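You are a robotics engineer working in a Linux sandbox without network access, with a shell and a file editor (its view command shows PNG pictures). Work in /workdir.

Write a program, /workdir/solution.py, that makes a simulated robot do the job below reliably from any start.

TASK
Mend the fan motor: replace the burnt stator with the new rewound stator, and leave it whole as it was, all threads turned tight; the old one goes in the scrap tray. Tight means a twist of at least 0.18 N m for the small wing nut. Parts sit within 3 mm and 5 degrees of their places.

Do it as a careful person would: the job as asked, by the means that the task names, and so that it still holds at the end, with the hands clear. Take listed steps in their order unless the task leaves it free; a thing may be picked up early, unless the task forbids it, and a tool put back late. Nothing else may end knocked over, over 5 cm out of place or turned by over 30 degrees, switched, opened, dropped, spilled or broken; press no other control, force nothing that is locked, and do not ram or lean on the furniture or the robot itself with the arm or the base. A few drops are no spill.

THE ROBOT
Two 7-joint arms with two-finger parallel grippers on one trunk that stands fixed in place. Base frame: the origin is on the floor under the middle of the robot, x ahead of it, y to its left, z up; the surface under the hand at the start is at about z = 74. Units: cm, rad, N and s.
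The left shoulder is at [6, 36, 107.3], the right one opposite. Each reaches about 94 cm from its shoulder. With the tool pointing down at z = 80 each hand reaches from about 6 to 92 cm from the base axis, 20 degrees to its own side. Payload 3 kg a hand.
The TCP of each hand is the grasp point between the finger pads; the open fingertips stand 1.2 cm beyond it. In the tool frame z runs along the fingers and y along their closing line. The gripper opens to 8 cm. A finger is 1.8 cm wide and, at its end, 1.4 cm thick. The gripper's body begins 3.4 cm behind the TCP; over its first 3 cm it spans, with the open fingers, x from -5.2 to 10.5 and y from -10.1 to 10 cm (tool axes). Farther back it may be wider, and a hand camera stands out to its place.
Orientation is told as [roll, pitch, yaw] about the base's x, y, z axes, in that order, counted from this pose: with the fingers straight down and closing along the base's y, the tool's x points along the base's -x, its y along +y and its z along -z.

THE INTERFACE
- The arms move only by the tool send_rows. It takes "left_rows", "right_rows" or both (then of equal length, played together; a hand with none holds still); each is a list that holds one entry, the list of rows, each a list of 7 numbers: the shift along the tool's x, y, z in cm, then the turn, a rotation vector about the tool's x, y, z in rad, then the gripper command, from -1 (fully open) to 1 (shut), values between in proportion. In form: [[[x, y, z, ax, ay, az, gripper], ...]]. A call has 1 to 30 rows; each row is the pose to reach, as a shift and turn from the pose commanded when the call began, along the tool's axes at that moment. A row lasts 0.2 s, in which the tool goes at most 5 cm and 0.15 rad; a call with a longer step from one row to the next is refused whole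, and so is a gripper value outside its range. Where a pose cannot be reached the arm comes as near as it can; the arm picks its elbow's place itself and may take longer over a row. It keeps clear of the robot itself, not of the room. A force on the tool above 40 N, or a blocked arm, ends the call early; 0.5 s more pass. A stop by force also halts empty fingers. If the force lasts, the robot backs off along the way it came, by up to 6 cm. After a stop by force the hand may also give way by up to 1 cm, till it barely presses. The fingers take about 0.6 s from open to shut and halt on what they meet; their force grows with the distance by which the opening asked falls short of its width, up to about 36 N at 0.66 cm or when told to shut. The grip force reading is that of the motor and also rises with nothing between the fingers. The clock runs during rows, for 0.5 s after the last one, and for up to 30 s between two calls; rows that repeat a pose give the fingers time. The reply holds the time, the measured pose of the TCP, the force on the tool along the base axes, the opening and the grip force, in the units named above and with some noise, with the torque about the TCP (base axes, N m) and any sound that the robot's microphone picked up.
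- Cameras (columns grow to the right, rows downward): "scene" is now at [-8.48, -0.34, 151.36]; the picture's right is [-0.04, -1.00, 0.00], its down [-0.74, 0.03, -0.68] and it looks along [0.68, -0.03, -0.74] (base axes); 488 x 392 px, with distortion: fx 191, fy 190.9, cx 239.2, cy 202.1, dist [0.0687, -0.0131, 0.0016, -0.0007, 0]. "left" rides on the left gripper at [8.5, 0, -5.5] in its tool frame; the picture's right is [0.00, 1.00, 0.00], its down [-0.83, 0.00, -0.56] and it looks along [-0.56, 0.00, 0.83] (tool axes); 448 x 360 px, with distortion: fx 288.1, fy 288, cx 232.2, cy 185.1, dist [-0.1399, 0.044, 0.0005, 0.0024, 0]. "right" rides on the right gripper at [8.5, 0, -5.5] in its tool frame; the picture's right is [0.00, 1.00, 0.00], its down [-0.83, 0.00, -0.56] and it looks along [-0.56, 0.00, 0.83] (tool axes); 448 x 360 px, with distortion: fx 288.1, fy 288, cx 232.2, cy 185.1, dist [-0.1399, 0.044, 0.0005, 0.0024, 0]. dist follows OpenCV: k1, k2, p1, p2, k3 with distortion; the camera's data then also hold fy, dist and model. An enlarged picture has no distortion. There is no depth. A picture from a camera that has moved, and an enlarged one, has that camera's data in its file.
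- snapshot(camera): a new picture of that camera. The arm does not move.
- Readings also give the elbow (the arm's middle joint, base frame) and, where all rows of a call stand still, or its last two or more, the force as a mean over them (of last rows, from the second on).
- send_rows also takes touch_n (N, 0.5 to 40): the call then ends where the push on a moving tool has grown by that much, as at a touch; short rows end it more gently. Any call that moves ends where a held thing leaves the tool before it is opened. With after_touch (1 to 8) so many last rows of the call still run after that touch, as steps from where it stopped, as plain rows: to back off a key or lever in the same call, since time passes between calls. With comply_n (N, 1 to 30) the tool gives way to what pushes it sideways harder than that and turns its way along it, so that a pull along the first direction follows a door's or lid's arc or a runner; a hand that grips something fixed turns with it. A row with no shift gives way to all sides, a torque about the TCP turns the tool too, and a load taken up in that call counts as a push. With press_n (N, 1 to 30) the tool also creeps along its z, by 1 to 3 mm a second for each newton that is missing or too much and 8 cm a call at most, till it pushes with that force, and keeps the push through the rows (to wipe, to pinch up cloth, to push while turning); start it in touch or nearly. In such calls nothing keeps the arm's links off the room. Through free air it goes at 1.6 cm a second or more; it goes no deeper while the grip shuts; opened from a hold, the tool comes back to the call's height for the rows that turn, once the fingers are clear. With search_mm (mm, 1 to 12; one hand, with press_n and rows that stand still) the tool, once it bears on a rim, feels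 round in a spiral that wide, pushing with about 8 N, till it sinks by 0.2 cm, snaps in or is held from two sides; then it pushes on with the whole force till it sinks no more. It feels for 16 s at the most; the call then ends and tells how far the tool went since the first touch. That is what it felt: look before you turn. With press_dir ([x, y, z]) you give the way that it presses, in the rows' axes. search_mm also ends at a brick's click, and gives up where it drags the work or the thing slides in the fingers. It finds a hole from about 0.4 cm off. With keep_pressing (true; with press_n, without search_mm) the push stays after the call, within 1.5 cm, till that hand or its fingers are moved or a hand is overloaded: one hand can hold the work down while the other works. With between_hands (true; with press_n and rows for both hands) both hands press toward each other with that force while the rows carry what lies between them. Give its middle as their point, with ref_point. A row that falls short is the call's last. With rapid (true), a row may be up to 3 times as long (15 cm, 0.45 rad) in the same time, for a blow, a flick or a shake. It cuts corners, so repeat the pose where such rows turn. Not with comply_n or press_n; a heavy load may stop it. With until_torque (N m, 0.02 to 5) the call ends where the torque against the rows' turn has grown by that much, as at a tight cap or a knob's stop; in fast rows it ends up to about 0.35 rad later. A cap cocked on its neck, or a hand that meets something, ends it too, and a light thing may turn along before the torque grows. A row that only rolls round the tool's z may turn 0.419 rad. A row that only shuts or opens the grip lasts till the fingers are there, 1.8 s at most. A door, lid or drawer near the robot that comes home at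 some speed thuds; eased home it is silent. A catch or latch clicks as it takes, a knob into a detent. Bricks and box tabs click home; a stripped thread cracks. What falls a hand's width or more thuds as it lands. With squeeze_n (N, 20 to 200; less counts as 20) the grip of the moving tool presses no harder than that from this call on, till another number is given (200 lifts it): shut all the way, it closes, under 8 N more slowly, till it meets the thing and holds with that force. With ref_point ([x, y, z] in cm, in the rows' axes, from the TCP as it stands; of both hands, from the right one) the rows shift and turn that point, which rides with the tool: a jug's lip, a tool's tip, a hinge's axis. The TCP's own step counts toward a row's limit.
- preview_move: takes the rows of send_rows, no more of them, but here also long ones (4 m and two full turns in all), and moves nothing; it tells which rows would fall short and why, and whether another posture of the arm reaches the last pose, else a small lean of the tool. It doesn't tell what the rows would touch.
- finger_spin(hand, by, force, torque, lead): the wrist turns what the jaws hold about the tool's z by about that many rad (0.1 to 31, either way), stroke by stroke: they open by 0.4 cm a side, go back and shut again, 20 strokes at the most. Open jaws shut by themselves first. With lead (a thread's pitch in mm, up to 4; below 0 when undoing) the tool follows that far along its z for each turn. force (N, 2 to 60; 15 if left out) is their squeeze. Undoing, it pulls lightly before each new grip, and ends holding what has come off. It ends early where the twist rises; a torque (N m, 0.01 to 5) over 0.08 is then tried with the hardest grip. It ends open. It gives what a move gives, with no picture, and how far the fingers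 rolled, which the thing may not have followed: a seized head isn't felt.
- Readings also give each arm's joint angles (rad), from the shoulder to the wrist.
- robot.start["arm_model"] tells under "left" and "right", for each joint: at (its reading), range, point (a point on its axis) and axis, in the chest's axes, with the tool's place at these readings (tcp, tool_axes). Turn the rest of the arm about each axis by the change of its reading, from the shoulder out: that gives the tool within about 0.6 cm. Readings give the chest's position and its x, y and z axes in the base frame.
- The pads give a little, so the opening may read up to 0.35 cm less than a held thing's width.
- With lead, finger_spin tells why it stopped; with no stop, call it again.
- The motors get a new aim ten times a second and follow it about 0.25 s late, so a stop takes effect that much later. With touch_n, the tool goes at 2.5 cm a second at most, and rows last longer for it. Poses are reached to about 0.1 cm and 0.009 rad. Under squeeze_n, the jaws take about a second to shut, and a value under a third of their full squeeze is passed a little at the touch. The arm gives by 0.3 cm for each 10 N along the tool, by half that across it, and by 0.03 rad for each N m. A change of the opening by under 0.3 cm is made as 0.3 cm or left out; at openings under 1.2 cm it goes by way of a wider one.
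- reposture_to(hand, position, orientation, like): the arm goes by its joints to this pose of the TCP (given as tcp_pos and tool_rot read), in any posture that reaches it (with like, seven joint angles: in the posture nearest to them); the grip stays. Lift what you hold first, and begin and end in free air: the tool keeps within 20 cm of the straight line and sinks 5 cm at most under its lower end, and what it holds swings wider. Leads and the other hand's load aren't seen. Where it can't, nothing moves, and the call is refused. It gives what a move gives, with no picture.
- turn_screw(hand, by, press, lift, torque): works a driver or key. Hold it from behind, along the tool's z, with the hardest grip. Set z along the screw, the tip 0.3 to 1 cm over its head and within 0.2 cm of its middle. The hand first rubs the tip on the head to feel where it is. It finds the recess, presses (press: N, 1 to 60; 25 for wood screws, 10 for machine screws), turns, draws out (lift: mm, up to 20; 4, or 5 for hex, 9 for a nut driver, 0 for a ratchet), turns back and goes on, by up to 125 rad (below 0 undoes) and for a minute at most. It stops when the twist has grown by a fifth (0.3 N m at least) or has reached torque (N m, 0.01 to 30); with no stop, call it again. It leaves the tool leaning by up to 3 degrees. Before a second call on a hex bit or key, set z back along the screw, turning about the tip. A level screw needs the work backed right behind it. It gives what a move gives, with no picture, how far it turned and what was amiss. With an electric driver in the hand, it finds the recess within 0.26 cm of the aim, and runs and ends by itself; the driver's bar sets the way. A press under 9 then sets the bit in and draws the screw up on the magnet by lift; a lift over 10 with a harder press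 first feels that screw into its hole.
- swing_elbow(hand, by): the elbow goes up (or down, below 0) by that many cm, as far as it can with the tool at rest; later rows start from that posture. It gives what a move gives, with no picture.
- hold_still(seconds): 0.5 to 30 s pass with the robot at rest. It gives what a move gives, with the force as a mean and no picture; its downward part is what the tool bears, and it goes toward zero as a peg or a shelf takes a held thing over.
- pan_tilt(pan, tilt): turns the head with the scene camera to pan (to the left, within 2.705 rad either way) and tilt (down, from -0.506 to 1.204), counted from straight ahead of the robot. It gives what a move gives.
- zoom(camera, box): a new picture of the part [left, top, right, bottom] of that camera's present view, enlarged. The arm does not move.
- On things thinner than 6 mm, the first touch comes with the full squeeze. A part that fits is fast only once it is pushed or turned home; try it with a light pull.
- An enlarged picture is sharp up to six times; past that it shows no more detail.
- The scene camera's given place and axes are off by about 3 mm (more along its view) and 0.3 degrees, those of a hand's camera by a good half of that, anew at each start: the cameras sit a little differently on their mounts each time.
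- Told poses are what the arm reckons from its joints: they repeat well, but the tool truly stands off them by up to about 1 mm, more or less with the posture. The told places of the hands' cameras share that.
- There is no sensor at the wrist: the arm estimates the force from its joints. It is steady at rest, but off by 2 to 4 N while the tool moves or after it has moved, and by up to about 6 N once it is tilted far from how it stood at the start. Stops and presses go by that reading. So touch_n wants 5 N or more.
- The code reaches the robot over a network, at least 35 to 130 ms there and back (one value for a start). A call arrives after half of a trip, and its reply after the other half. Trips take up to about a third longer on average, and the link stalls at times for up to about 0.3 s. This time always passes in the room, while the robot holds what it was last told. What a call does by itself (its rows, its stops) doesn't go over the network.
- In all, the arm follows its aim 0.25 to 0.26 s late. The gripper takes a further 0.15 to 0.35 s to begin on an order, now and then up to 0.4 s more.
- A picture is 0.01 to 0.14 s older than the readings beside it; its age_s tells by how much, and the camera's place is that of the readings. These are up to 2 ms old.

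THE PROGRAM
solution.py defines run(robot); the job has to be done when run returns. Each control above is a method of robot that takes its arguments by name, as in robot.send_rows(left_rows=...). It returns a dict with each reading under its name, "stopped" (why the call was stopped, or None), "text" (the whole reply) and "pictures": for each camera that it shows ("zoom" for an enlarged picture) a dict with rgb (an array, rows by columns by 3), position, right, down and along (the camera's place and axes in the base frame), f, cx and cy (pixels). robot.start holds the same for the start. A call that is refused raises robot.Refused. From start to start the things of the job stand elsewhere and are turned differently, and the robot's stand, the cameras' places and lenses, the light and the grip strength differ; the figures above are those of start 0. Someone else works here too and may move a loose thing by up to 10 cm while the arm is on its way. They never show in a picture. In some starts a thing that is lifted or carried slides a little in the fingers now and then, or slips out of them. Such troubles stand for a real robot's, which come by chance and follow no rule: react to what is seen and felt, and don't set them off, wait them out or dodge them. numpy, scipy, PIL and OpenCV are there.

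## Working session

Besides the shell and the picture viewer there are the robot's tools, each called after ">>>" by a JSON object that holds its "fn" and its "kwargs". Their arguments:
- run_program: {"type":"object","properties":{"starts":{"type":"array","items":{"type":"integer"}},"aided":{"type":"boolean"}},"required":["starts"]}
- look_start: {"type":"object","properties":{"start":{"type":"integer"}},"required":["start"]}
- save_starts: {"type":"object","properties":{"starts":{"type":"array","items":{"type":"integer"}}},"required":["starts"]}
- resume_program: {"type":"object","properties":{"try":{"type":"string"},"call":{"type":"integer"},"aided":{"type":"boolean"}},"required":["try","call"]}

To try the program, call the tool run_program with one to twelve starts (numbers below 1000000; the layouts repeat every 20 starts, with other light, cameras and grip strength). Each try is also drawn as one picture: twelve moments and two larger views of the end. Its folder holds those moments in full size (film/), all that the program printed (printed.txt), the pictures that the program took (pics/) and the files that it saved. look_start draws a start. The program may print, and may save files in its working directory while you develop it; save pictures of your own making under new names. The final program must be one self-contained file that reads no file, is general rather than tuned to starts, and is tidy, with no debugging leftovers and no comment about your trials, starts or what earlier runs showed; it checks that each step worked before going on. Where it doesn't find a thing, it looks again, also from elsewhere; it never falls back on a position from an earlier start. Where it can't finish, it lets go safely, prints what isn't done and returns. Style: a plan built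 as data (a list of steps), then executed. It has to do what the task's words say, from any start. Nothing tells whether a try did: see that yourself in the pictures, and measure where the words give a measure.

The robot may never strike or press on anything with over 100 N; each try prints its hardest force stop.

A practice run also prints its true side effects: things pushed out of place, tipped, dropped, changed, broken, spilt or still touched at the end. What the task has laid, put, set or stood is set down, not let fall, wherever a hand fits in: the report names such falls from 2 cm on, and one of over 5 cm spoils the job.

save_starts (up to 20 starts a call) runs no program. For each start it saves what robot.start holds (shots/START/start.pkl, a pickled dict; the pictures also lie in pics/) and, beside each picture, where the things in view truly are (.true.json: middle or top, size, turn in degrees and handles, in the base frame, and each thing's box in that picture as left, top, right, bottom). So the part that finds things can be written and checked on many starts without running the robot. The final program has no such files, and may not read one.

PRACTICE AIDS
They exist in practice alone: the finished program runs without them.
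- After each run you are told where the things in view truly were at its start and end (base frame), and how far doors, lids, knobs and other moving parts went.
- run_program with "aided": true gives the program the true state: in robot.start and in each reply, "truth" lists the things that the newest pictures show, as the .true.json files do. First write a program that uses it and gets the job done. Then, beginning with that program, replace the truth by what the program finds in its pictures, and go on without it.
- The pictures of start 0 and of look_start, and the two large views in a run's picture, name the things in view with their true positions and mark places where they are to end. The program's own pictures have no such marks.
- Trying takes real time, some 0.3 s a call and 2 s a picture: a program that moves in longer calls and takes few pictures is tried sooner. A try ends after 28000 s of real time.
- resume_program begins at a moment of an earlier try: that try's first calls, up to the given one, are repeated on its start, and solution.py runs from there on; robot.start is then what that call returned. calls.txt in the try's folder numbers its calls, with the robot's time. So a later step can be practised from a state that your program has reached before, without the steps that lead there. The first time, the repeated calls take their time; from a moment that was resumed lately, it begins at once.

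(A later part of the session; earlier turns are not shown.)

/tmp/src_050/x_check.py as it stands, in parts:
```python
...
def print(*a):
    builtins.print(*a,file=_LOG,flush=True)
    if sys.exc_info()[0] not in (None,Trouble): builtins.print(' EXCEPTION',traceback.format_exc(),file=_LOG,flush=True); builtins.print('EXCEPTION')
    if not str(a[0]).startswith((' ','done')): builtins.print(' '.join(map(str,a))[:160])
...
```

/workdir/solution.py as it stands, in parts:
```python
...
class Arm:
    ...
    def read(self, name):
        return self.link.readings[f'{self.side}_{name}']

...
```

```bash
cd /workdir; grep -A14 EXCEPTION runs/052_start60/log.txt | head -40 | cut -c1-200; cat dev/lg.sh; for s in 60 61 62 66; do echo == $s; grep -E "INJECTED|FOUND|ODD|upright|RIGHTED|^topple|^done" runs/052_start$s/log.txt | cut -c1-190 | tail -n +5; done
```

```text
 EXCEPTION Traceback (most recent call last):
  File "solution.py", line 1958, in send
    try: return _send(self,poses,**o)
                ~~~~~^^^^^^^^^^^^^^^^
  File "solution.py", line 233, in send
    raise Knock(f'the {self.side} arm stopped: {stop[:100]}', self.pose.p)
<run_path>.Knock: the left arm stopped: stopped in row 11 (left hand): the held thing left the tool; the commanded pose is now the measured 

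topple rewound stator: the left arm stopped: stopped in row 11 (left hand): the held thing left the tool; the commanded pose is now the measured 
 EXCEPTION Traceback (most recent call last):
  File "solution.py", line 1876, in attempt
    step[0](job, *step[1:])
    ~~~~~~~^^^^^^^^^^^^^^^^
  File "solution.py", line 2073, in topple
    arm.follow(path,1.0,slack=3); arm.set_fingers(4); arm.shift(-5*arm.pose.R[:,2]+2*d); arm.shift(up(12)); arm.set_fingers(8)
    ~~~~~~~~~~^^^^^^^^^^^^^^^^^^
  File "solution.py", line 247, in follow
    if self.send(batch, **options):
       ~~~~~~~~~^^^^^^^^^^^^^^^^^^
  File "solution.py", line 1989, in send
    return _send2(self,poses,**o)
  File "solution.py", line 1958, in send
    try: return _send(self,poses,**o)
                ~~~~~^^^^^^^^^^^^^^^^
#!/bin/sh
# lg.sh run from-pattern lines [width]
grep -v PREVIEW /workdir/runs/$1/log.txt | sed -e 's/  */ /g' -e 's/\[ /[/g' -e 's/ \]/]/g' -e 's/stopped in row/row/' -e 's/ hand): the force on the tool/)/' -e 's/changed by as much.*/touch/' -e 's/passed its limit at \([0-9]* N\).*/LIMIT \1/' -e "s/\[('\([a-z_]*\)', \([0-9.]*\))\]/\1=\2/" -e 's/ measure / /' -e 's/ [0-9.]*s w=/ w=/' -e 's/truetilt/tt/' | awk -v p="$2" '$0~p{q=1} q' | head -$3 | cut -c1-${4:-170}
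== 60
 INJECTED topple [([0.5, 43.6, 3.3], 117), ([0.1, 0.0, 8.8], 0)] dir [0.45 0.9  0.  ]
  FOUND rewound stator rel=[-0.7  39.5   5.85] r=39.5 tilt 117 mounted False
   upright rewound stator left p=[48.83 38.02 82.34] yaw -18 lean -0 open 7.0 0.0s
   upright rewound stator left p=[48.42 37.14 82.35] yaw -19 lean 0 open 7.0 0.0s
  ODD rewound stator tilt 117 lean 0 askew 90 line [0. 0. 1.] w=2.84
   upright rewound stator left p=[40.8  17.4  85.66] yaw -45 lean 0 open 4.3 0.0s
  FOUND rewound stator rel=[-8.48 21.44  5.04] r=23.1 tilt 89 mounted False
   upright rewound stator left p=[46.19 22.87 79.16] yaw -134 lean -30 open 2.7 0.1s
   upright rewound stator left p=[45.68 22.01 79.24] yaw -135 lean -30 open 2.7 0.2s
  ODD rewound stator tilt 89 lean -30 askew 58 line [1. 0. 0.] w=1.46
   upright rewound stator left p=[40.8  17.4  82.88] yaw 90 lean 55 open 3.0 0.0s
topple rewound stator: the rewound stator slipped in the fingers
  FOUND rewound stator rel=[-5.74 24.51 -0.69] r=25.2 tilt 0 mounted False
 RIGHTED [([-5.6, 24.5, 5.8], 0), ([0.1, 0.0, 8.8], 0)]
done: 4 topple rewound stator t=671.2 calls=206
topple rewound stator: the left arm stopped: stopped in row 11 (left hand): the held thing left the tool; the commanded pose is now the measured 
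  FOUND rewound stator rel=[-9.16 24.97 -0.54] r=26.6 tilt 0 mounted False
 RIGHTED [([-9.3, 24.9, 5.9], 0), ([0.1, 0.0, 8.8], 0)]
done: 5 topple rewound stator t=742.0 calls=261
 INJECTED topple [([11.2, 41.5, 3.3], 117), ([0.1, 0.0, 8.8], 0)] dir [0.78 0.62 0.  ]
  FOUND rewound stator rel=[ 7.46 39.06  6.  ] r=39.8 tilt 115 mounted False
   upright rewound stator left p=[62.03 39.35 76.15] yaw -139 lean -30 open 2.7 0.1s
   upright rewound stator left p=[61.66 38.25 76.08] yaw -141 lean -30 open 2.7 0.1s
  ODD rewound stator tilt 114 lean -30 askew 84 line [1.   0.05 0.  ] w=1.46
   upright rewound stator left p=[40.8  14.6  82.93] yaw 90 lean 60 open 3.0 0.0s
  FOUND rewound stator rel=[-7.52 16.54 -0.66] r=18.2 tilt 0 mounted False
 RIGHTED [([-7.6, 16.7, 5.8], 0), ([0.1, 0.0, 8.8], 0)]
done: 6 topple rewound stator t=984.6 calls=366
== 61
 INJECTED topple [([-12.5, 28.9, 3.4], 117), ([0.1, 0.0, 8.9], 0)] dir [-0.1   0.99  0.  ]
  FOUND rewound stator rel=[-12.07  23.77   5.81] r=26.7 tilt 117 mounted False
   upright rewound stator left p=[35.9  37.44 82.24] yaw 7 lean 0 open 7.0 0.0s
   upright rewound stator left p=[36.03 37.39 82.3 ] yaw 7 lean 0 open 7.0 0.0s
  ODD rewound stator tilt 117 lean -0 askew 90 line [0.01 0.   1.  ] w=2.85
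   upright rewound stator left p=[38.   28.6  82.96] yaw -45 lean 0 open 4.3 0.0s
  FOUND rewound stator rel=[-12.18  17.28   5.09] r=21.1 tilt 90 mounted False
   upright rewound stator left p=[42.63 33.59 79.07] yaw -135 lean -30 open 2.7 0.1s
   upright rewound stator left p=[42.58 33.4  79.22] yaw -135 lean -30 open 2.7 0.1s
  ODD rewound stator tilt 89 lean -30 askew 59 line [1. 0. 0.] w=1.44
   upright rewound stator left p=[38.   28.6  82.91] yaw 90 lean 55 open 3.0 0.0s
  FOUND rewound stator rel=[-10.45  16.45  -0.05] r=19.5 tilt 0 mounted False
 RIGHTED [([-10.3, 16.5, 5.9], 0), ([0.1, 0.0, 8.9], 0)]
done: 4 topple rewound stator t=458.6 calls=177
 INJECTED topple [([-14.4, 37.9, 3.4], 117), ([0.1, 0.0, 8.9], 0)] dir [-0.54  0.84  0.  ]
  FOUND rewound stator rel=[-11.57  33.42   6.07] r=35.4 tilt 119 mounted False
   upright rewound stator left p=[34.73 46.57 82.37] yaw 34 lean -0 open 7.0 0.0s
  FOUND rewound stator rel=[-11.6   33.41   6.12] r=35.4 tilt 119 mounted False
   upright rewound stator left p=[32.49 49.97 75.7 ] yaw -57 lean -30 open 2.7 0.1s
   upright rewound stator left p=[32.39 50.2  75.83] yaw -57 lean -30 open 2.7 0.1s
  ODD rewound stator tilt 116 lean -30 askew 86 line [1.   0.04 0.  ] w=1.48
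   upright rewound stator left p=[43.6 28.6 82.9] yaw 90 lean 60 open 3.0 0.0s
  FOUND rewound stator rel=[-4.83 16.14 -0.08] r=16.9 tilt 0 mounted False
 RIGHTED [([-4.8, 16.2, 5.9], 0), ([0.1, 0.0, 8.9], 0)]
done: 5 topple rewound stator t=771.5 calls=294
 INJECTED topple [([0.1, 39.2, 3.4], 117), ([0.1, 0.0, 8.9], 0)] dir [0.87 0.5  0.  ]
  FOUND rewound stator rel=[-4.38 36.41  5.87] r=36.7 tilt 117 mounted False
   upright rewound stator left p=[50.79 50.73 75.73] yaw -147 lean -30 open 2.7 0.1s
   upright rewound stator left p=[50.87 50.71 75.85] yaw -147 lean -30 open 2.7 0.1s
  ODD rewound stator tilt 116 lean -30 askew 86 line [0.99 0.17 0.  ] w=1.48
   upright rewound stator left p=[43.6  31.4  82.88] yaw 90 lean 60 open 2.9 0.0s
  FOUND rewound stator rel=[-4.85 18.95 -0.06] r=19.6 tilt 0 mounted False
 RIGHTED [([-4.7, 19.0, 6.0], 0), ([0.1, 0.0, 8.9], 0)]
done: 6 topple rewound stator t=1023.6 calls=393
== 62
 INJECTED topple [([10.6, 27.6, 3.3], 117), ([0.0, 0.1, 8.8], 0)] dir [-0.08  1.    0.  ]
  FOUND rewound stator rel=[12.4  22.02  5.91] r=25.3 tilt 117 mounted False
   upright rewound stator left p=[65.45 30.67 82.41] yaw 7 lean -0 open 7.0 0.0s
   upright rewound stator left p=[64.38 30.97 82.38] yaw 8 lean -0 open 7.0 0.0s
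  ODD rewound stator tilt 117 lean 0 askew 90 line [0.01 0.   1.  ] w=2.84
   upright rewound stator left p=[63.2 23.  82.8] yaw -45 lean 0 open 4.3 0.0s
  FOUND rewound stator rel=[ 7.75 16.91  5.19] r=18.6 tilt 90 mounted False
   upright rewound stator left p=[67.64 28.19 79.22] yaw -135 lean -30 open 2.7 0.1s
   upright rewound stator left p=[67.6  28.19 79.28] yaw -135 lean -30 open 2.7 0.1s
  ODD rewound stator tilt 89 lean -30 askew 59 line [1. 0. 0.] w=1.47
   upright rewound stator left p=[63.2  23.   83.04] yaw 90 lean 55 open 3.0 0.0s
  FOUND rewound stator rel=[ 9.82 15.88 -0.32] r=18.7 tilt 0 mounted False
 RIGHTED [([9.8, 16.0, 5.9], 0), ([0.0, 0.1, 8.8], 0)]
done: 4 topple rewound stator t=936.6 calls=242
  FOUND rewound stator rel=[10.79 25.51 -0.02] r=27.7 tilt 0 mounted False
topple rewound stator: the left arm stopped: stopped in row 13 (left hand): the held thing left the tool; the commanded pose is now the measured 
  FOUND rewound stator rel=[ 7.9  22.75 -0.65] r=24.1 tilt 0 mounted False
 RIGHTED [([8.0, 22.8, 5.9], 0), ([0.0, 0.1, 8.8], 0)]
done: 5 topple rewound stator t=1015.5 calls=304
 INJECTED topple [([13.0, 31.6, 3.3], 117), ([0.0, 0.1, 8.8], 0)] dir [0.36 0.93 0.  ]
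  FOUND rewound stator rel=[10.84 26.61  6.07] r=28.7 tilt 119 mounted False
   upright rewound stator left p=[67.49 38.77 75.76] yaw -114 lean -30 open 2.7 0.1s
   upright rewound stator left p=[67.57 38.64 75.17] yaw 67 lean 40 open 2.7 0.1s
  ODD rewound stator tilt 118 lean 40 askew 78 line [0.98 0.21 0.  ] w=1.48
   upright rewound stator left p=[49.2  51.   83.83] yaw -0 lean -40 open 3.0 0.0s
  FOUND rewound stator rel=[-2.34 46.03 -0.05] r=46.1 tilt 0 mounted False
 RIGHTED [([-2.4, 46.1, 5.9], 0), ([0.0, 0.1, 8.8], 0)]
done: 6 topple rewound stator t=1464.7 calls=439
== 66
 INJECTED topple [([-12.0, 42.5, 3.3], 117), ([-0.0, -0.1, 8.8], 0)] dir [-0.22  0.98  0.  ]
  FOUND rewound stator rel=[-10.94  37.48   6.13] r=39.0 tilt 117 mounted False
   upright rewound stator left p=[41.83 41.25 82.64] yaw 12 lean 0 open 7.0 0.0s
   upright rewound stator left p=[42.09 41.19 81.89] yaw 13 lean 0 open 7.0 0.0s
  ODD rewound stator tilt 117 lean -0 askew 90 line [0. 0. 1.] w=2.84
   upright rewound stator left p=[43.6  17.4  82.55] yaw -45 lean 0 open 4.3 0.0s
  FOUND rewound stator rel=[-11.44  15.83   5.33] r=19.5 tilt 89 mounted False
   upright rewound stator left p=[48.45 22.31 79.5 ] yaw -135 lean -30 open 2.7 0.1s
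   upright rewound stator left p=[48.25 22.14 79.02] yaw -135 lean -30 open 2.7 0.2s
  ODD rewound stator tilt 89 lean -30 askew 59 line [1. 0. 0.] w=1.48
   upright rewound stator left p=[43.6  17.4  83.01] yaw 90 lean 55 open 3.0 0.0s
  FOUND rewound stator rel=[-9.87 15.58 -0.37] r=18.4 tilt 0 mounted False
 RIGHTED [([-9.9, 15.7, 5.9], 0), ([-0.0, -0.1, 8.8], 0)]
done: 4 topple rewound stator t=836.6 calls=228
 INJECTED topple [([-10.5, 34.5, 3.3], 117), ([-0.0, -0.1, 8.8], 0)] dir [0.02 1.   0.  ]
  FOUND rewound stator rel=[-10.14  29.52   5.88] r=31.2 tilt 117 mounted False
   upright rewound stator left p=[43.29 33.36 82.4 ] yaw 2 lean -0 open 7.0 0.0s
   upright rewound stator left p=[43.08 33.19 82.25] yaw 1 lean -0 open 7.0 0.0s
  ODD rewound stator tilt 117 lean -0 askew 90 line [0.   0.01 1.  ] w=2.84
   upright rewound stator left p=[43.6  17.4  82.84] yaw -0 lean 0 open 4.3 0.0s
  FOUND rewound stator rel=[-9.76 15.25  4.86] r=18.1 tilt 89 mounted False
   upright rewound stator left p=[43.66 24.36 78.99] yaw -89 lean -30 open 2.7 0.1s
   upright rewound stator left p=[43.22 24.21 78.99] yaw -89 lean -30 open 2.7 0.1s
  ODD rewound stator tilt 91 lean -30 askew 62 line [1. 0. 0.] w=1.48
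   upright rewound stator left p=[43.6  23.   82.97] yaw 90 lean 55 open 3.0 0.0s
  FOUND rewound stator rel=[-9.86 21.41 -0.31] r=23.6 tilt 0 mounted False
 RIGHTED [([-9.9, 21.5, 5.8], 0), ([-0.0, -0.1, 8.8], 0)]
done: 5 topple rewound stator t=1624.8 calls=428
topple rewound stator: the left arm stopped: stopped in row 25 (left hand): the held thing left the tool; the commanded pose is now the measured 
  FOUND rewound stator rel=[ 7.02 17.95 -0.14] r=19.3 tilt 0 mounted False
 RIGHTED [([7.0, 18.0, 5.8], 0), ([-0.0, -0.1, 8.8], 0)]
done: 6 topple rewound stator t=1715.1 calls=488
```

```bash
cd /workdir; sed -i 's/if sys.exc_info()\[0\] not in (None,Trouble):/if sys.exc_info()[0] not in (None,Trouble,Knock):/' src/x_check.py; dev/build.sh final; rm -rf /tmp/src_053; cp -r src /tmp/src_053; cp solution.py /tmp/final_053.py; wc -l solution.py; grep -n "open(\|pickle\|import " solution.py; python - <<'EOF'
import re
s=open('/workdir/solution.py').read()
names=re.findall(r'^\s*(?:def|class) (\w+)',s,re.M)+[n for l in re.findall(r'^([A-Z_, ]+) = ',s,re.M) for n in l.split(', ')]
print([n for n in names if len(re.findall(r'\b'+n+r'\b',s))<2 and not n.startswith('__')])
EOF
```

```text
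1892 solution.py
5:from collections import deque
6:from contextlib import suppress
7:from dataclasses import dataclass
8:from itertools import product
10:import cv2
11:import numpy as np
12:from scipy.spatial.transform import Rotation
['    CELL']
```

>>> {"fn": "run_program", "kwargs": {"starts": [100,101,102,103,104,105,106,107,108,109,110,111]}}

```text
start 100: the program ran to its end; ended at 1248 s after 889 calls; force stops 0; side effects: none; picture: runs/053_start100/film.png
truly, at the start (base frame, cm): rewound stator middle [66.0, 24.3, 81.7], turned -101.0 degrees; top cover middle [49.4, -5.0, 81.7], turned -90.0 degrees; clip-on capacitor middle [47.6, -6.5, 86.8], turned -120.0 degrees; small wing nut middle [56.5, -5.0, 83.4], turned -90.0 degrees; small wing nut middle [44.5, 1.9, 83.4], turned -90.0 degrees; small wing nut middle [44.5, -11.9, 83.4], turned -90.0 degrees; burnt stator middle [48.5, -5.0, 82.8], turned -90.0 degrees; scrap top [53.5, -37.0, 74.4], turned -90.0 degrees; stator rest block middle [66.0, 24.3, 75.3], turned -101.0 degrees; motor housing middle [48.5, -5.0, 80.0], turned -90.0 degrees; motor leaflet middle [75.1, -11.3, 87.3], turned -85.0 degrees; scrap tray middle [53.5, -37.0, 75.5], turned -90.0 degrees
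truly, at the end (base frame, cm): rewound stator middle [48.3, -4.8, 82.8], turned -107.0 degrees; top cover middle [49.2, -4.8, 81.7], turned -93.0 degrees; clip-on capacitor middle [47.4, -6.3, 86.8], turned -123.0 degrees; small wing nut middle [44.7, 2.3, 83.4], turned 115.0 degrees; small wing nut middle [43.9, -11.5, 83.4], turned 54.0 degrees; burnt stator middle [53.6, -36.9, 80.2], turned -150.0 degrees; scrap top [53.5, -37.0, 74.4], turned -90.0 degrees; scrap tray middle [53.5, -37.0, 75.5], turned -90.0 degrees; stator rest block middle [66.0, 24.3, 75.3], turned -101.0 degrees; motor housing middle [48.3, -4.8, 80.0], turned -93.0 degrees
done: prepare
done: discover leaflet
done: survey motor
done: survey bench
done: note turn capacitor
done: take off capacitor
done: slacken second nut
done: slacken first nut
done: slacken third nut
done: unscrew third nut
done: unscrew first nut
done: unscrew second nut
done: take off cover
done: take off thrust ring
done: pull off bearing
done: scrap burnt stator
done: fit rewound stator
done: push on bearing
done: fit thrust ring
done: move clear first nut
done: move clear second nut
done: move clear third nut
done: move clear capacitor
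done: fit cover
done: screw on second nut
done: screw on first nut
done: screw on third nut
done: tighten third nut
done: tighten first nut
done: tighten second nut
done: tighten second nut
done: tighten first nut
done: tighten third nut
done: fit capacitor
done: clear hands

start 101: the program ran to its end; ended at 1247 s after 945 calls; force stops 0; side effects: none; picture: runs/053_start101/film.png
truly, at the start (base frame, cm): rewound stator middle [40.8, 31.5, 79.8], turned -179.0 degrees; top cover middle [49.4, 10.0, 81.7], turned -90.0 degrees; clip-on capacitor middle [47.6, 8.5, 86.8], turned -120.0 degrees; small wing nut middle [56.5, 10.0, 83.4], turned -90.0 degrees; burnt stator middle [48.5, 10.0, 82.8], turned -90.0 degrees; scrap top [53.5, -22.0, 74.4], turned -90.0 degrees; scrap tray middle [53.5, -22.0, 75.5], turned -90.0 degrees; motor leaflet middle [79.1, 0.7, 87.3], turned -99.0 degrees; stator rest block middle [53.5, 40.0, 75.3], turned -90.0 degrees; motor housing middle [48.5, 10.0, 80.0], turned -90.0 degrees
truly, at the end (base frame, cm): rewound stator middle [48.4, 9.8, 82.8], turned 179.0 degrees; top cover middle [49.3, 9.7, 81.7], turned -94.0 degrees; clip-on capacitor middle [47.4, 8.3, 86.8], turned -123.0 degrees; small wing nut middle [56.4, 9.3, 83.4], turned -2.0 degrees; small wing nut middle [43.9, 3.2, 83.4], turned 57.0 degrees; burnt stator middle [53.5, -22.2, 80.2], turned -7.0 degrees; scrap top [53.5, -22.0, 74.4], turned -90.0 degrees; stator rest block middle [53.5, 40.0, 75.3], turned -90.0 degrees; scrap tray middle [53.5, -22.0, 75.5], turned -90.0 degrees; motor housing middle [48.4, 9.8, 80.0], turned -94.0 degrees
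done: prepare
done: discover leaflet
done: survey motor
done: survey bench
done: note turn capacitor
done: take off capacitor
done: slacken second nut
done: slacken first nut
done: slacken third nut
done: unscrew third nut
done: unscrew first nut
done: unscrew second nut
done: take off cover
done: take off thrust ring
done: pull off bearing
done: scrap burnt stator
done: fit rewound stator
done: push on bearing
done: fit thrust ring
done: move clear first nut
done: move clear second nut
done: move clear third nut
done: move clear capacitor
fit cover: the cover was no longer under the hand
done: fit cover
done: screw on second nut
done: screw on first nut
done: screw on third nut
done: tighten third nut
done: tighten first nut
done: tighten second nut
done: tighten second nut
done: tighten first nut
tighten third nut: the right arm stopped: stopped in row 2 (right hand): the held thing left the tool; the commanded pose is now the measured 
done: tighten third nut
done: fit capacitor
done: clear hands

start 102: the program ran to its end; ended at 2296 s after 1598 calls; force stops 0; side effects: none; picture: runs/053_start102/film.png
truly, at the start (base frame, cm): rewound stator middle [46.8, 30.9, 81.7], turned -105.0 degrees; top cover middle [54.5, 5.0, 81.7], turned -90.0 degrees; clip-on capacitor middle [52.6, 3.5, 86.8], turned -120.0 degrees; small wing nut middle [61.5, 5.0, 83.4], turned -90.0 degrees; small wing nut middle [49.5, 11.9, 83.4], turned -90.0 degrees; small wing nut middle [49.5, -1.9, 83.4], turned -90.0 degrees; burnt stator middle [53.5, 5.0, 82.8], turned -90.0 degrees; scrap top [58.5, -27.0, 74.4], turned -90.0 degrees; scrap tray middle [58.5, -27.0, 75.5], turned -90.0 degrees; stator rest block middle [46.8, 30.9, 75.3], turned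 -105.0 degrees; motor housing middle [53.5, 5.0, 80.0], turned -90.0 degrees
truly, at the end (base frame, cm): rewound stator middle [53.5, 5.0, 82.8], turned -105.0 degrees; upper bearing middle [60.0, 39.7, 74.5], turned -30.0 degrees; thrust ring middle [43.6, -35.8, 74.3], turned -90.0 degrees; top cover middle [80.9, -27.4, 76.5], turned -90.0 degrees; clip-on capacitor middle [63.2, 21.3, 76.6], turned -91.0 degrees; small wing nut middle [63.1, 34.3, 74.9], turned 52.0 degrees; small wing nut middle [40.7, 17.5, 74.9], turned -158.0 degrees; small wing nut middle [43.6, -13.5, 74.9], turned 107.0 degrees; burnt stator middle [58.5, -27.1, 80.2], turned -18.0 degrees; scrap top [58.5, -27.0, 74.4], turned -90.0 degrees; stator rest block middle [46.7, 30.9, 75.3], turned -105.0 degrees; scrap tray middle [58.5, -27.0, 75.5], turned -90.0 degrees
done: prepare
done: discover leaflet
done: survey motor
done: survey bench
done: note turn capacitor
done: take off capacitor
done: slacken second nut
done: slacken first nut
done: slacken third nut
done: unscrew third nut
done: unscrew first nut
done: unscrew second nut
done: take off cover
done: take off thrust ring
done: pull off bearing
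done: scrap burnt stator
done: fit rewound stator
push on bearing: no hand has room to move the bearing
push on bearing: no hand has room to move the bearing
push on bearing: no hand has room to move the bearing
push on bearing: no hand has room to move the bearing
push on bearing: no hand has room to move the bearing
push on bearing: no hand has room to move the bearing
push on bearing: no hand has room to move the bearing
push on bearing: no hand has room to move the bearing
push on bearing: no hand has room to move the bearing
Not done: push on bearing; fit thrust ring; move clear first nut; move clear second nut; move clear third nut; move clear capacitor; fit cover; screw on second nut; screw on first nut; screw on third nut; tighten third nut; tighten first nut; tighten second nut; tighten second nut; tighten first nut; tighten third nut; fit capacitor; clear hands

start 103: the program ran to its end; ended at 1215 s after 864 calls; force stops 0; side effects: none; picture: runs/053_start103/film.png
truly, at the start (base frame, cm): rewound stator middle [61.0, 21.8, 81.7], turned -83.0 degrees; top cover middle [59.4, -5.0, 81.7], turned -90.0 degrees; clip-on capacitor middle [57.6, -6.5, 86.8], turned -120.0 degrees; small wing nut middle [66.5, -5.0, 83.4], turned -90.0 degrees; small wing nut middle [54.5, 1.9, 83.4], turned -90.0 degrees; small wing nut middle [54.5, -11.9, 83.4], turned -90.0 degrees; burnt stator middle [58.5, -5.0, 82.8], turned -90.0 degrees; scrap top [63.5, -37.0, 74.4], turned -90.0 degrees; stator rest block middle [61.0, 21.8, 75.3], turned -83.0 degrees; scrap tray middle [63.5, -37.0, 75.5], turned -90.0 degrees; motor housing middle [58.5, -5.0, 80.0], turned -90.0 degrees
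truly, at the end (base frame, cm): rewound stator middle [58.8, -4.7, 82.8], turned -94.0 degrees; top cover middle [59.7, -4.8, 81.7], turned -91.0 degrees; clip-on capacitor middle [57.9, -6.2, 86.8], turned -121.0 degrees; small wing nut middle [66.8, -5.0, 83.4], turned -3.0 degrees; small wing nut middle [55.0, 2.3, 83.4], turned 116.0 degrees; small wing nut middle [54.5, -11.5, 83.4], turned 56.0 degrees; burnt stator middle [63.5, -37.2, 80.2], turned 97.0 degrees; scrap top [63.5, -37.0, 74.4], turned -90.0 degrees; scrap tray middle [63.5, -37.0, 75.5], turned -90.0 degrees; stator rest block middle [61.0, 21.8, 75.3], turned -83.0 degrees
done: prepare
done: discover leaflet
done: survey motor
done: survey bench
done: note turn capacitor
done: take off capacitor
done: slacken second nut
done: slacken first nut
done: slacken third nut
done: unscrew third nut
done: unscrew first nut
done: unscrew second nut
done: take off cover
done: take off thrust ring
done: pull off bearing
done: scrap burnt stator
done: fit rewound stator
done: push on bearing
done: fit thrust ring
done: move clear first nut
done: move clear second nut
done: move clear third nut
done: move clear capacitor
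done: fit cover
done: screw on second nut
done: screw on first nut
done: screw on third nut
done: tighten third nut
done: tighten first nut
done: tighten second nut
done: tighten second nut
done: tighten first nut
done: tighten third nut
done: fit capacitor
done: clear hands

start 104: the program ran to its end; ended at 1338 s after 991 calls; force stops 0; side effects: none; picture: runs/053_start104/film.png
truly, at the start (base frame, cm): rewound stator middle [78.7, 34.1, 81.7], turned -83.0 degrees; top cover middle [64.5, 5.0, 81.7], turned -90.0 degrees; clip-on capacitor middle [62.6, 3.5, 86.8], turned -120.0 degrees; small wing nut middle [71.5, 5.0, 83.4], turned -90.0 degrees; small wing nut middle [59.5, 11.9, 83.4], turned -90.0 degrees; small wing nut middle [59.5, -1.9, 83.4], turned -90.0 degrees; burnt stator middle [63.5, 5.0, 82.8], turned -90.0 degrees; scrap top [68.5, -27.0, 74.4], turned -90.0 degrees; scrap tray middle [68.5, -27.0, 75.5], turned -90.0 degrees; stator rest block middle [78.7, 34.1, 75.3], turned -83.0 degrees; motor housing middle [63.5, 5.0, 80.0], turned -90.0 degrees; motor leaflet middle [91.1, -4.5, 87.3], turned -89.0 degrees
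truly, at the end (base frame, cm): rewound stator middle [63.5, 4.6, 82.8], turned -77.0 degrees; top cover middle [64.4, 4.6, 81.7], turned -94.0 degrees; clip-on capacitor middle [62.4, 3.2, 86.8], turned -126.0 degrees; small wing nut middle [71.4, 4.2, 83.4], turned 2.0 degrees; small wing nut middle [59.8, 11.8, 83.4], turned 117.0 degrees; small wing nut middle [59.0, -2.0, 83.4], turned 49.0 degrees; burnt stator middle [68.6, -27.1, 80.2], turned 83.0 degrees; scrap top [68.5, -27.0, 74.4], turned -90.0 degrees; scrap tray middle [68.5, -27.0, 75.5], turned -90.0 degrees
done: prepare
done: discover leaflet
done: survey motor
done: survey bench
done: note turn capacitor
done: take off capacitor
done: slacken second nut
done: slacken first nut
done: slacken third nut
done: unscrew third nut
done: unscrew first nut
done: unscrew second nut
done: take off cover
done: take off thrust ring
done: pull off bearing
done: scrap burnt stator
done: fit rewound stator
done: push on bearing
done: fit thrust ring
done: move clear first nut
done: move clear second nut
done: move clear third nut
done: move clear capacitor
done: fit cover
done: screw on second nut
done: screw on first nut
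screw on third nut: the third nut slipped in the fingers
done: screw on third nut
done: tighten third nut
done: tighten first nut
done: tighten second nut
done: tighten second nut
done: tighten first nut
done: tighten third nut
done: fit capacitor
done: clear hands

start 105: the program ran to its end; ended at 1423 s after 1045 calls; force stops 0; side effects: none; picture: runs/053_start105/film.png
truly, at the start (base frame, cm): rewound stator middle [65.4, 18.7, 81.7], turned -115.0 degrees; top cover middle [59.4, -5.0, 81.7], turned -90.0 degrees; clip-on capacitor middle [57.6, -6.5, 86.8], turned -120.0 degrees; small wing nut middle [66.5, -5.0, 83.4], turned -90.0 degrees; small wing nut middle [54.5, 1.9, 83.4], turned -90.0 degrees; small wing nut middle [54.5, -11.9, 83.4], turned -90.0 degrees; burnt stator middle [58.5, -5.0, 82.8], turned -90.0 degrees; scrap top [63.5, -37.0, 74.4], turned -90.0 degrees; stator rest block middle [65.4, 18.7, 75.3], turned -115.0 degrees; motor housing middle [58.5, -5.0, 80.0], turned -90.0 degrees; scrap tray middle [63.5, -37.0, 75.5], turned -90.0 degrees
truly, at the end (base frame, cm): rewound stator middle [58.9, -4.9, 82.8], turned -122.0 degrees; top cover middle [59.8, -4.9, 81.7], turned -93.0 degrees; clip-on capacitor middle [57.9, -6.4, 86.8], turned -123.0 degrees; small wing nut middle [66.8, -5.3, 83.4], turned -5.0 degrees; small wing nut middle [55.2, 2.3, 83.4], turned 130.0 degrees; small wing nut middle [54.5, -11.6, 83.4], turned 46.0 degrees; burnt stator middle [63.6, -37.1, 80.2], turned 82.0 degrees; scrap top [63.5, -37.0, 74.4], turned -90.0 degrees; scrap tray middle [63.5, -37.0, 75.5], turned -90.0 degrees; stator rest block middle [65.4, 18.7, 75.3], turned -115.0 degrees
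done: prepare
done: discover leaflet
done: survey motor
done: survey bench
done: note turn capacitor
done: take off capacitor
done: slacken second nut
done: slacken first nut
done: slacken third nut
unscrew third nut: the third nut slipped in the fingers
done: unscrew third nut
done: unscrew first nut
done: unscrew second nut
done: take off cover
done: take off thrust ring
done: pull off bearing
done: scrap burnt stator
done: fit rewound stator
done: push on bearing
done: fit thrust ring
done: move clear first nut
done: move clear second nut
done: move clear third nut
done: move clear capacitor
done: fit cover
done: screw on second nut
done: screw on first nut
done: screw on third nut
done: tighten third nut
done: tighten first nut
done: tighten second nut
done: tighten second nut
done: tighten first nut
done: tighten third nut
done: fit capacitor
done: clear hands

start 106: the program ran to its end; ended at 1898 s after 1290 calls; force stops 0; side effects: none; picture: runs/053_start106/film.png
truly, at the start (base frame, cm): rewound stator middle [45.7, 20.1, 79.8], turned 13.0 degrees; top cover middle [54.4, 0.0, 81.7], turned -90.0 degrees; clip-on capacitor middle [52.6, -1.5, 86.8], turned -120.0 degrees; small wing nut middle [61.5, 0.0, 83.4], turned -90.0 degrees; small wing nut middle [49.5, 6.9, 83.4], turned -90.0 degrees; small wing nut middle [49.5, -6.9, 83.4], turned -90.0 degrees; burnt stator middle [53.5, 0.0, 82.8], turned -90.0 degrees; scrap top [58.5, -32.0, 74.4], turned -90.0 degrees; stator rest block middle [58.5, 30.0, 75.3], turned -90.0 degrees; scrap tray middle [58.5, -32.0, 75.5], turned -90.0 degrees; motor housing middle [53.5, 0.0, 80.0], turned -90.0 degrees; motor leaflet middle [79.9, 1.8, 87.3], turned -86.0 degrees
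truly, at the end (base frame, cm): rewound stator middle [53.4, -0.1, 82.8], turned 13.0 degrees; top cover middle [54.4, -0.1, 81.7], turned -92.0 degrees; clip-on capacitor middle [52.5, -1.6, 86.8], turned -122.0 degrees; small wing nut middle [61.4, -0.4, 83.4], turned -2.0 degrees; small wing nut middle [49.7, 7.0, 83.4], turned -59.0 degrees; burnt stator middle [58.6, -32.1, 80.2], turned -18.0 degrees; scrap top [58.5, -32.0, 74.4], turned -90.0 degrees; stator rest block middle [58.5, 30.0, 75.3], turned -90.0 degrees; scrap tray middle [58.5, -32.0, 75.5], turned -90.0 degrees
done: prepare
done: discover leaflet
done: survey motor
done: survey bench
done: note turn capacitor
done: take off capacitor
done: slacken second nut
done: slacken first nut
done: slacken third nut
done: unscrew third nut
done: unscrew first nut
done: unscrew second nut
done: take off cover
done: take off thrust ring
done: pull off bearing
done: scrap burnt stator
done: fit rewound stator
done: push on bearing
done: fit thrust ring
done: move clear first nut
done: move clear second nut
done: move clear third nut
done: move clear capacitor
done: fit cover
screw on second nut: the second nut slipped in the fingers
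screw on second nut: the left arm fell short by 1.4 cm and 0 degrees
screw on second nut: the left arm fell short by 1.5 cm and 1 degrees
screw on second nut: the fingers missed the second nut
screw on second nut: the second nut slipped in the fingers
done: screw on second nut
done: screw on first nut
done: screw on third nut
done: tighten third nut
done: tighten first nut
done: tighten second nut
done: tighten second nut
done: tighten first nut
done: tighten third nut
done: fit capacitor
done: clear hands

start 107: the program ran to its end; ended at 1321 s after 983 calls; force stops 0; side effects: none; picture: runs/053_start107/film.png
truly, at the start (base frame, cm): rewound stator middle [57.3, 24.8, 81.7], turned -98.0 degrees; top cover middle [64.4, 5.0, 81.7], turned -90.0 degrees; clip-on capacitor middle [62.6, 3.5, 86.8], turned -120.0 degrees; small wing nut middle [71.5, 5.0, 83.4], turned -90.0 degrees; small wing nut middle [59.5, 11.9, 83.4], turned -90.0 degrees; small wing nut middle [59.5, -1.9, 83.4], turned -90.0 degrees; burnt stator middle [63.5, 5.0, 82.8], turned -90.0 degrees; scrap top [68.5, -27.0, 74.4], turned -90.0 degrees; stator rest block middle [57.3, 24.8, 75.3], turned -98.0 degrees; motor housing middle [63.5, 5.0, 80.0], turned -90.0 degrees; scrap tray middle [68.5, -27.0, 75.5], turned -90.0 degrees
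truly, at the end (base frame, cm): rewound stator middle [63.4, 4.8, 82.8], turned -103.0 degrees; top cover middle [64.4, 4.7, 81.7], turned -90.0 degrees; clip-on capacitor middle [62.6, 3.3, 86.8], turned -120.0 degrees; small wing nut middle [71.4, 4.8, 83.4], turned -3.0 degrees; small wing nut middle [59.4, 11.7, 83.4], turned 125.0 degrees; small wing nut middle [59.4, -2.2, 83.4], turned 48.0 degrees; burnt stator middle [68.7, -27.1, 80.2], turned 31.0 degrees; scrap top [68.5, -27.0, 74.4], turned -90.0 degrees; stator rest block middle [57.3, 24.8, 75.3], turned -98.0 degrees; scrap tray middle [68.5, -27.0, 75.5], turned -90.0 degrees
done: prepare
done: discover leaflet
done: survey motor
done: survey bench
done: note turn capacitor
take off capacitor: the capacitor slipped in the fingers
take off capacitor: the capacitor slipped in the fingers
done: take off capacitor
done: slacken second nut
done: slacken first nut
done: slacken third nut
done: unscrew third nut
done: unscrew first nut
done: unscrew second nut
done: take off cover
done: take off thrust ring
done: pull off bearing
done: scrap burnt stator
done: fit rewound stator
done: push on bearing
fit thrust ring: the thrust ring was no longer under the hand
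done: fit thrust ring
done: move clear first nut
done: move clear second nut
done: move clear third nut
done: move clear capacitor
done: fit cover
done: screw on second nut
screw on first nut: the left arm fell short by 1.5 cm and 2 degrees
done: screw on first nut
done: screw on third nut
done: tighten third nut
done: tighten first nut
done: tighten second nut
done: tighten second nut
done: tighten first nut
done: tighten third nut
done: fit capacitor
done: clear hands

start 108: the program ran to its end; ended at 1237 s after 906 calls; force stops 0; side effects: none; picture: runs/053_start108/film.png
truly, at the start (base frame, cm): rewound stator middle [47.3, 26.4, 79.8], turned 178.0 degrees; top cover middle [44.5, 10.0, 81.7], turned -90.0 degrees; clip-on capacitor middle [42.6, 8.5, 86.8], turned -120.0 degrees; small wing nut middle [51.5, 10.0, 83.4], turned -90.0 degrees; small wing nut middle [39.5, 16.9, 83.4], turned -90.0 degrees; small wing nut middle [39.5, 3.1, 83.4], turned -90.0 degrees; burnt stator middle [43.5, 10.0, 82.8], turned -90.0 degrees; scrap top [48.5, -22.0, 74.4], turned -90.0 degrees; motor housing middle [43.5, 10.0, 80.0], turned -90.0 degrees; scrap tray middle [48.5, -22.0, 75.5], turned -90.0 degrees; motor leaflet middle [68.4, 17.2, 87.3], turned -100.0 degrees; stator rest block middle [48.5, 40.0, 75.3], turned -90.0 degrees
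truly, at the end (base frame, cm): rewound stator middle [43.4, 9.8, 82.8], turned -179.0 degrees; top cover middle [44.4, 9.8, 81.7], turned -92.0 degrees; clip-on capacitor middle [42.5, 8.3, 86.8], turned -121.0 degrees; small wing nut middle [51.4, 9.5, 83.4], turned 11.0 degrees; small wing nut middle [39.6, 16.8, 83.4], turned 121.0 degrees; small wing nut middle [39.2, 3.0, 83.4], turned 47.0 degrees; burnt stator middle [48.5, -22.1, 80.2], turned 38.0 degrees; scrap top [48.5, -22.0, 74.4], turned -90.0 degrees; stator rest block middle [48.5, 40.0, 75.3], turned -90.0 degrees; scrap tray middle [48.5, -22.0, 75.5], turned -90.0 degrees; motor housing middle [43.4, 9.8, 80.0], turned -92.0 degrees; motor leaflet middle [68.4, 17.2, 87.3], turned -100.0 degrees
done: prepare
done: discover leaflet
done: survey motor
done: survey bench
done: note turn capacitor
done: take off capacitor
done: slacken second nut
done: slacken first nut
done: slacken third nut
done: unscrew third nut
done: unscrew first nut
done: unscrew second nut
done: take off cover
done: take off thrust ring
done: pull off bearing
done: scrap burnt stator
done: fit rewound stator
done: push on bearing
done: fit thrust ring
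done: move clear first nut
done: move clear second nut
done: move clear third nut
done: move clear capacitor
done: fit cover
done: screw on second nut
done: screw on first nut
done: screw on third nut
done: tighten third nut
done: tighten first nut
done: tighten second nut
done: tighten second nut
done: tighten first nut
done: tighten third nut
done: fit capacitor
done: clear hands

start 109: the program ran to its end; ended at 1197 s after 887 calls; force stops 0; side effects: none; picture: runs/053_start109/film.png
truly, at the start (base frame, cm): rewound stator middle [58.0, 33.1, 81.7], turned -95.0 degrees; top cover middle [59.5, 10.0, 81.7], turned -90.0 degrees; clip-on capacitor middle [57.6, 8.5, 86.8], turned -120.0 degrees; small wing nut middle [66.5, 10.0, 83.4], turned -90.0 degrees; small wing nut middle [54.5, 16.9, 83.4], turned -90.0 degrees; small wing nut middle [54.5, 3.1, 83.4], turned -90.0 degrees; burnt stator middle [58.5, 10.0, 82.8], turned -90.0 degrees; scrap top [63.5, -22.0, 74.4], turned -90.0 degrees; stator rest block middle [58.0, 33.1, 75.3], turned -95.0 degrees; scrap tray middle [63.5, -22.0, 75.5], turned -90.0 degrees; motor housing middle [58.5, 10.0, 80.0], turned -90.0 degrees
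truly, at the end (base frame, cm): rewound stator middle [58.5, 9.6, 82.8], turned -92.0 degrees; top cover middle [59.5, 9.6, 81.7], turned -93.0 degrees; clip-on capacitor middle [57.6, 8.1, 86.8], turned -122.0 degrees; small wing nut middle [66.5, 9.2, 83.4], turned 2.0 degrees; small wing nut middle [54.9, 16.7, 83.4], turned 116.0 degrees; burnt stator middle [63.4, -22.1, 80.2], turned -25.0 degrees; scrap top [63.5, -22.0, 74.4], turned -90.0 degrees; stator rest block middle [58.0, 33.1, 75.3], turned -95.0 degrees; scrap tray middle [63.5, -22.0, 75.5], turned -90.0 degrees; motor housing middle [58.5, 9.6, 80.0], turned -93.0 degrees
done: prepare
done: discover leaflet
done: survey motor
done: survey bench
done: note turn capacitor
done: take off capacitor
done: slacken second nut
done: slacken first nut
done: slacken third nut
done: unscrew third nut
done: unscrew first nut
done: unscrew second nut
done: take off cover
done: take off thrust ring
done: pull off bearing
done: scrap burnt stator
done: fit rewound stator
done: push on bearing
done: fit thrust ring
done: move clear first nut
done: move clear second nut
done: move clear third nut
done: move clear capacitor
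done: fit cover
done: screw on second nut
done: screw on first nut
done: screw on third nut
done: tighten third nut
done: tighten first nut
done: tighten second nut
done: tighten second nut
done: tighten first nut
done: tighten third nut
done: fit capacitor
done: clear hands

start 110: the program ran to its end; ended at 1228 s after 888 calls; force stops 0; side effects: none; picture: runs/053_start110/film.png
truly, at the start (base frame, cm): rewound stator middle [76.2, 29.0, 81.7], turned -108.0 degrees; top cover middle [64.4, 10.0, 81.7], turned -90.0 degrees; clip-on capacitor middle [62.6, 8.5, 86.8], turned -120.0 degrees; small wing nut middle [71.5, 10.0, 83.4], turned -90.0 degrees; small wing nut middle [59.5, 16.9, 83.4], turned -90.0 degrees; small wing nut middle [59.5, 3.1, 83.4], turned -90.0 degrees; burnt stator middle [63.5, 10.0, 82.8], turned -90.0 degrees; scrap top [68.5, -22.0, 74.4], turned -90.0 degrees; motor housing middle [63.5, 10.0, 80.0], turned -90.0 degrees; scrap tray middle [68.5, -22.0, 75.5], turned -90.0 degrees; stator rest block middle [76.2, 29.0, 75.3], turned -108.0 degrees
truly, at the end (base frame, cm): rewound stator middle [63.3, 9.9, 82.8], turned -105.0 degrees; top cover middle [64.2, 9.9, 81.7], turned -92.0 degrees; clip-on capacitor middle [62.4, 8.4, 86.8], turned -120.0 degrees; small wing nut middle [71.3, 9.6, 83.4], turned -10.0 degrees; small wing nut middle [59.5, 16.9, 83.4], turned 123.0 degrees; small wing nut middle [59.1, 3.1, 83.4], turned 49.0 degrees; burnt stator middle [68.4, -22.0, 80.2], turned 25.0 degrees; scrap top [68.5, -22.0, 74.4], turned -90.0 degrees; scrap tray middle [68.5, -22.0, 75.5], turned -90.0 degrees
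done: prepare
done: discover leaflet
done: survey motor
done: survey bench
done: note turn capacitor
done: take off capacitor
done: slacken second nut
done: slacken first nut
done: slacken third nut
done: unscrew third nut
done: unscrew first nut
done: unscrew second nut
done: take off cover
done: take off thrust ring
done: pull off bearing
done: scrap burnt stator
done: fit rewound stator
done: push on bearing
done: fit thrust ring
done: move clear first nut
done: move clear second nut
done: move clear third nut
done: move clear capacitor
done: fit cover
done: screw on second nut
done: screw on first nut
done: screw on third nut
done: tighten third nut
done: tighten first nut
done: tighten second nut
done: tighten second nut
done: tighten first nut
done: tighten third nut
done: fit capacitor
done: clear hands

start 111: the program ran to its end; ended at 1211 s after 898 calls; force stops 0; side effects: none; picture: runs/053_start111/film.png
truly, at the start (base frame, cm): rewound stator middle [69.9, 22.0, 79.8], turned -94.0 degrees; top cover middle [64.5, 5.0, 81.7], turned -90.0 degrees; clip-on capacitor middle [62.6, 3.5, 86.8], turned -120.0 degrees; small wing nut middle [71.5, 5.0, 83.4], turned -90.0 degrees; small wing nut middle [59.5, 11.9, 83.4], turned -90.0 degrees; small wing nut middle [59.5, -1.9, 83.4], turned -90.0 degrees; burnt stator middle [63.5, 5.0, 82.8], turned -90.0 degrees; scrap top [68.5, -27.0, 74.4], turned -90.0 degrees; motor housing middle [63.5, 5.0, 80.0], turned -90.0 degrees; scrap tray middle [68.5, -27.0, 75.5], turned -90.0 degrees; stator rest block middle [68.5, 35.0, 75.3], turned -90.0 degrees
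truly, at the end (base frame, cm): rewound stator middle [63.4, 5.3, 82.8], turned -93.0 degrees; top cover middle [64.3, 5.2, 81.7], turned -95.0 degrees; clip-on capacitor middle [62.4, 3.9, 86.8], turned -125.0 degrees; small wing nut middle [71.4, 4.6, 83.4], turned -8.0 degrees; small wing nut middle [60.0, 12.5, 83.4], turned 112.0 degrees; small wing nut middle [58.8, -1.3, 83.4], turned 43.0 degrees; burnt stator middle [68.5, -27.0, 80.2], turned 17.0 degrees; scrap top [68.5, -27.0, 74.4], turned -90.0 degrees; stator rest block middle [68.5, 35.0, 75.3], turned -90.0 degrees; scrap tray middle [68.5, -27.0, 75.5], turned -90.0 degrees
done: prepare
done: discover leaflet
done: survey motor
done: survey bench
done: note turn capacitor
done: take off capacitor
done: slacken second nut
done: slacken first nut
done: slacken third nut
done: unscrew third nut
done: unscrew first nut
done: unscrew second nut
done: take off cover
done: take off thrust ring
done: pull off bearing
done: scrap burnt stator
done: fit rewound stator
done: push on bearing
done: fit thrust ring
done: move clear first nut
done: move clear second nut
done: move clear third nut
done: move clear capacitor
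done: fit cover
done: screw on second nut
done: screw on first nut
done: screw on third nut
done: tighten third nut
done: tighten first nut
done: tighten second nut
done: tighten second nut
done: tighten first nut
done: tighten third nut
done: fit capacitor
done: clear hands
```

```bash
cd /workdir; ls runs/053_start102 runs/053_start102/film; wc -l runs/053_start102/calls.txt; ls runs/053_start102/pics | wc -l; sed -n '470,640p' runs/053_start102/calls.txt | cut -c1-150
```

```text
runs/053_start102:
calls.txt
film
film.png
pics
printed.txt
solution.py

runs/053_start102/film:
00_0s.png
01_53s.png
02_126s.png
03_205s.png
04_325s.png
05_506s.png
06_769s.png
07_951s.png
08_1178s.png
09_1454s.png
10_1984s.png
11_2296s.png
1598 runs/053_start102/calls.txt
662
470 685.6 s send_rows
471 687.0 s send_rows
472 688.2 s send_rows
473 688.2 s zoom
474 688.3 s zoom
475 689.1 s preview_move
476 693.5 s send_rows
477 694.3 s send_rows
478 694.3 s zoom
479 694.7 s preview_move
480 696.0 s send_rows
481 698.4 s send_rows
482 699.1 s send_rows
483 699.9 s send_rows
484 700.7 s send_rows
485 703.7 s send_rows
486 705.4 s send_rows
487 706.5 s send_rows
488 707.5 s send_rows
489 707.5 s zoom
490 711.0 s preview_move
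491 711.8 s send_rows
492 718.0 s send_rows
493 721.3 s send_rows
494 722.4 s send_rows
495 723.8 s send_rows
496 725.0 s send_rows
497 725.0 s zoom
498 725.2 s zoom
499 726.0 s preview_move
500 728.5 s send_rows
501 728.6 s zoom
502 729.0 s preview_move
503 730.2 s send_rows
504 732.6 s send_rows
505 733.4 s send_rows
506 736.7 s send_rows
507 738.1 s send_rows
508 739.3 s send_rows
509 740.2 s send_rows
510 740.3 s zoom
511 743.8 s preview_move
512 747.9 s send_rows
513 748.7 s send_rows
514 751.5 s send_rows
515 752.5 s send_rows
516 753.9 s send_rows
517 755.0 s send_rows
518 755.1 s zoom
519 755.2 s zoom
520 756.4 s send_rows
521 757.3 s send_rows
522 757.7 s preview_move
523 762.1 s send_rows
524 762.1 s zoom
525 762.5 s preview_move
526 763.8 s send_rows
527 766.2 s send_rows
528 766.9 s send_rows
529 767.7 s send_rows
530 768.5 s send_rows
531 769.2 s send_rows
532 772.4 s send_rows
533 774.0 s send_rows
534 775.2 s send_rows
535 776.1 s send_rows
536 776.2 s zoom
537 779.9 s preview_move
538 782.4 s send_rows
539 785.6 s send_rows
540 786.6 s send_rows
541 787.9 s send_rows
542 789.1 s send_rows
543 789.1 s zoom
544 789.3 s zoom
545 790.0 s preview_move
546 792.4 s send_rows
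547 792.5 s zoom
548 792.9 s preview_move
549 794.2 s send_rows
550 796.5 s send_rows
551 797.3 s send_rows
552 798.1 s send_rows
553 798.8 s send_rows
554 801.9 s send_rows
555 802.8 s send_rows
556 804.0 s send_rows
557 805.0 s send_rows
558 805.0 s zoom
559 808.6 s preview_move
560 810.6 s send_rows
561 813.9 s send_rows
562 815.0 s send_rows
563 816.4 s send_rows
564 817.8 s send_rows
565 817.8 s zoom
566 817.9 s zoom
567 818.7 s preview_move
568 823.0 s send_rows
569 823.8 s send_rows
570 823.9 s zoom
571 824.3 s preview_move
572 825.5 s send_rows
573 827.9 s send_rows
574 828.7 s send_rows
575 832.0 s send_rows
576 833.1 s send_rows
577 834.3 s send_rows
578 835.3 s send_rows
579 835.3 s zoom
580 838.9 s preview_move
581 839.6 s send_rows
582 845.9 s send_rows
583 849.0 s send_rows
584 850.2 s send_rows
585 851.5 s send_rows
586 852.7 s send_rows
587 852.7 s zoom
588 852.9 s zoom
589 853.8 s preview_move
590 856.3 s send_rows
591 856.4 s zoom
592 856.8 s preview_move
593 858.0 s send_rows
594 860.4 s send_rows
595 861.2 s send_rows
596 861.9 s send_rows
597 862.7 s send_rows
598 863.5 s send_rows
599 866.5 s send_rows
600 868.1 s send_rows
601 869.3 s send_rows
602 870.3 s send_rows
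603 870.3 s zoom
604 873.9 s preview_move
605 878.4 s send_rows
606 879.1 s send_rows
607 882.1 s send_rows
608 883.3 s send_rows
609 884.6 s send_rows
610 885.8 s send_rows
611 885.9 s zoom
612 886.0 s zoom
613 886.8 s preview_move
614 891.1 s send_rows
615 891.2 s zoom
616 891.6 s preview_move
617 892.9 s send_rows
618 895.2 s send_rows
619 896.0 s send_rows
620 896.8 s send_rows
621 899.9 s send_rows
622 901.6 s send_rows
623 902.7 s send_rows
624 903.7 s send_rows
625 903.7 s zoom
626 907.3 s preview_move
627 909.8 s send_rows
628 913.1 s send_rows
629 914.1 s send_rows
630 915.5 s send_rows
631 916.6 s send_rows
632 916.7 s zoom
633 916.8 s zoom
634 917.6 s preview_move
635 920.2 s send_rows
636 920.2 s zoom
637 920.6 s preview_move
638 922.0 s send_rows
639 924.4 s send_rows
640 925.2 s send_rows
```

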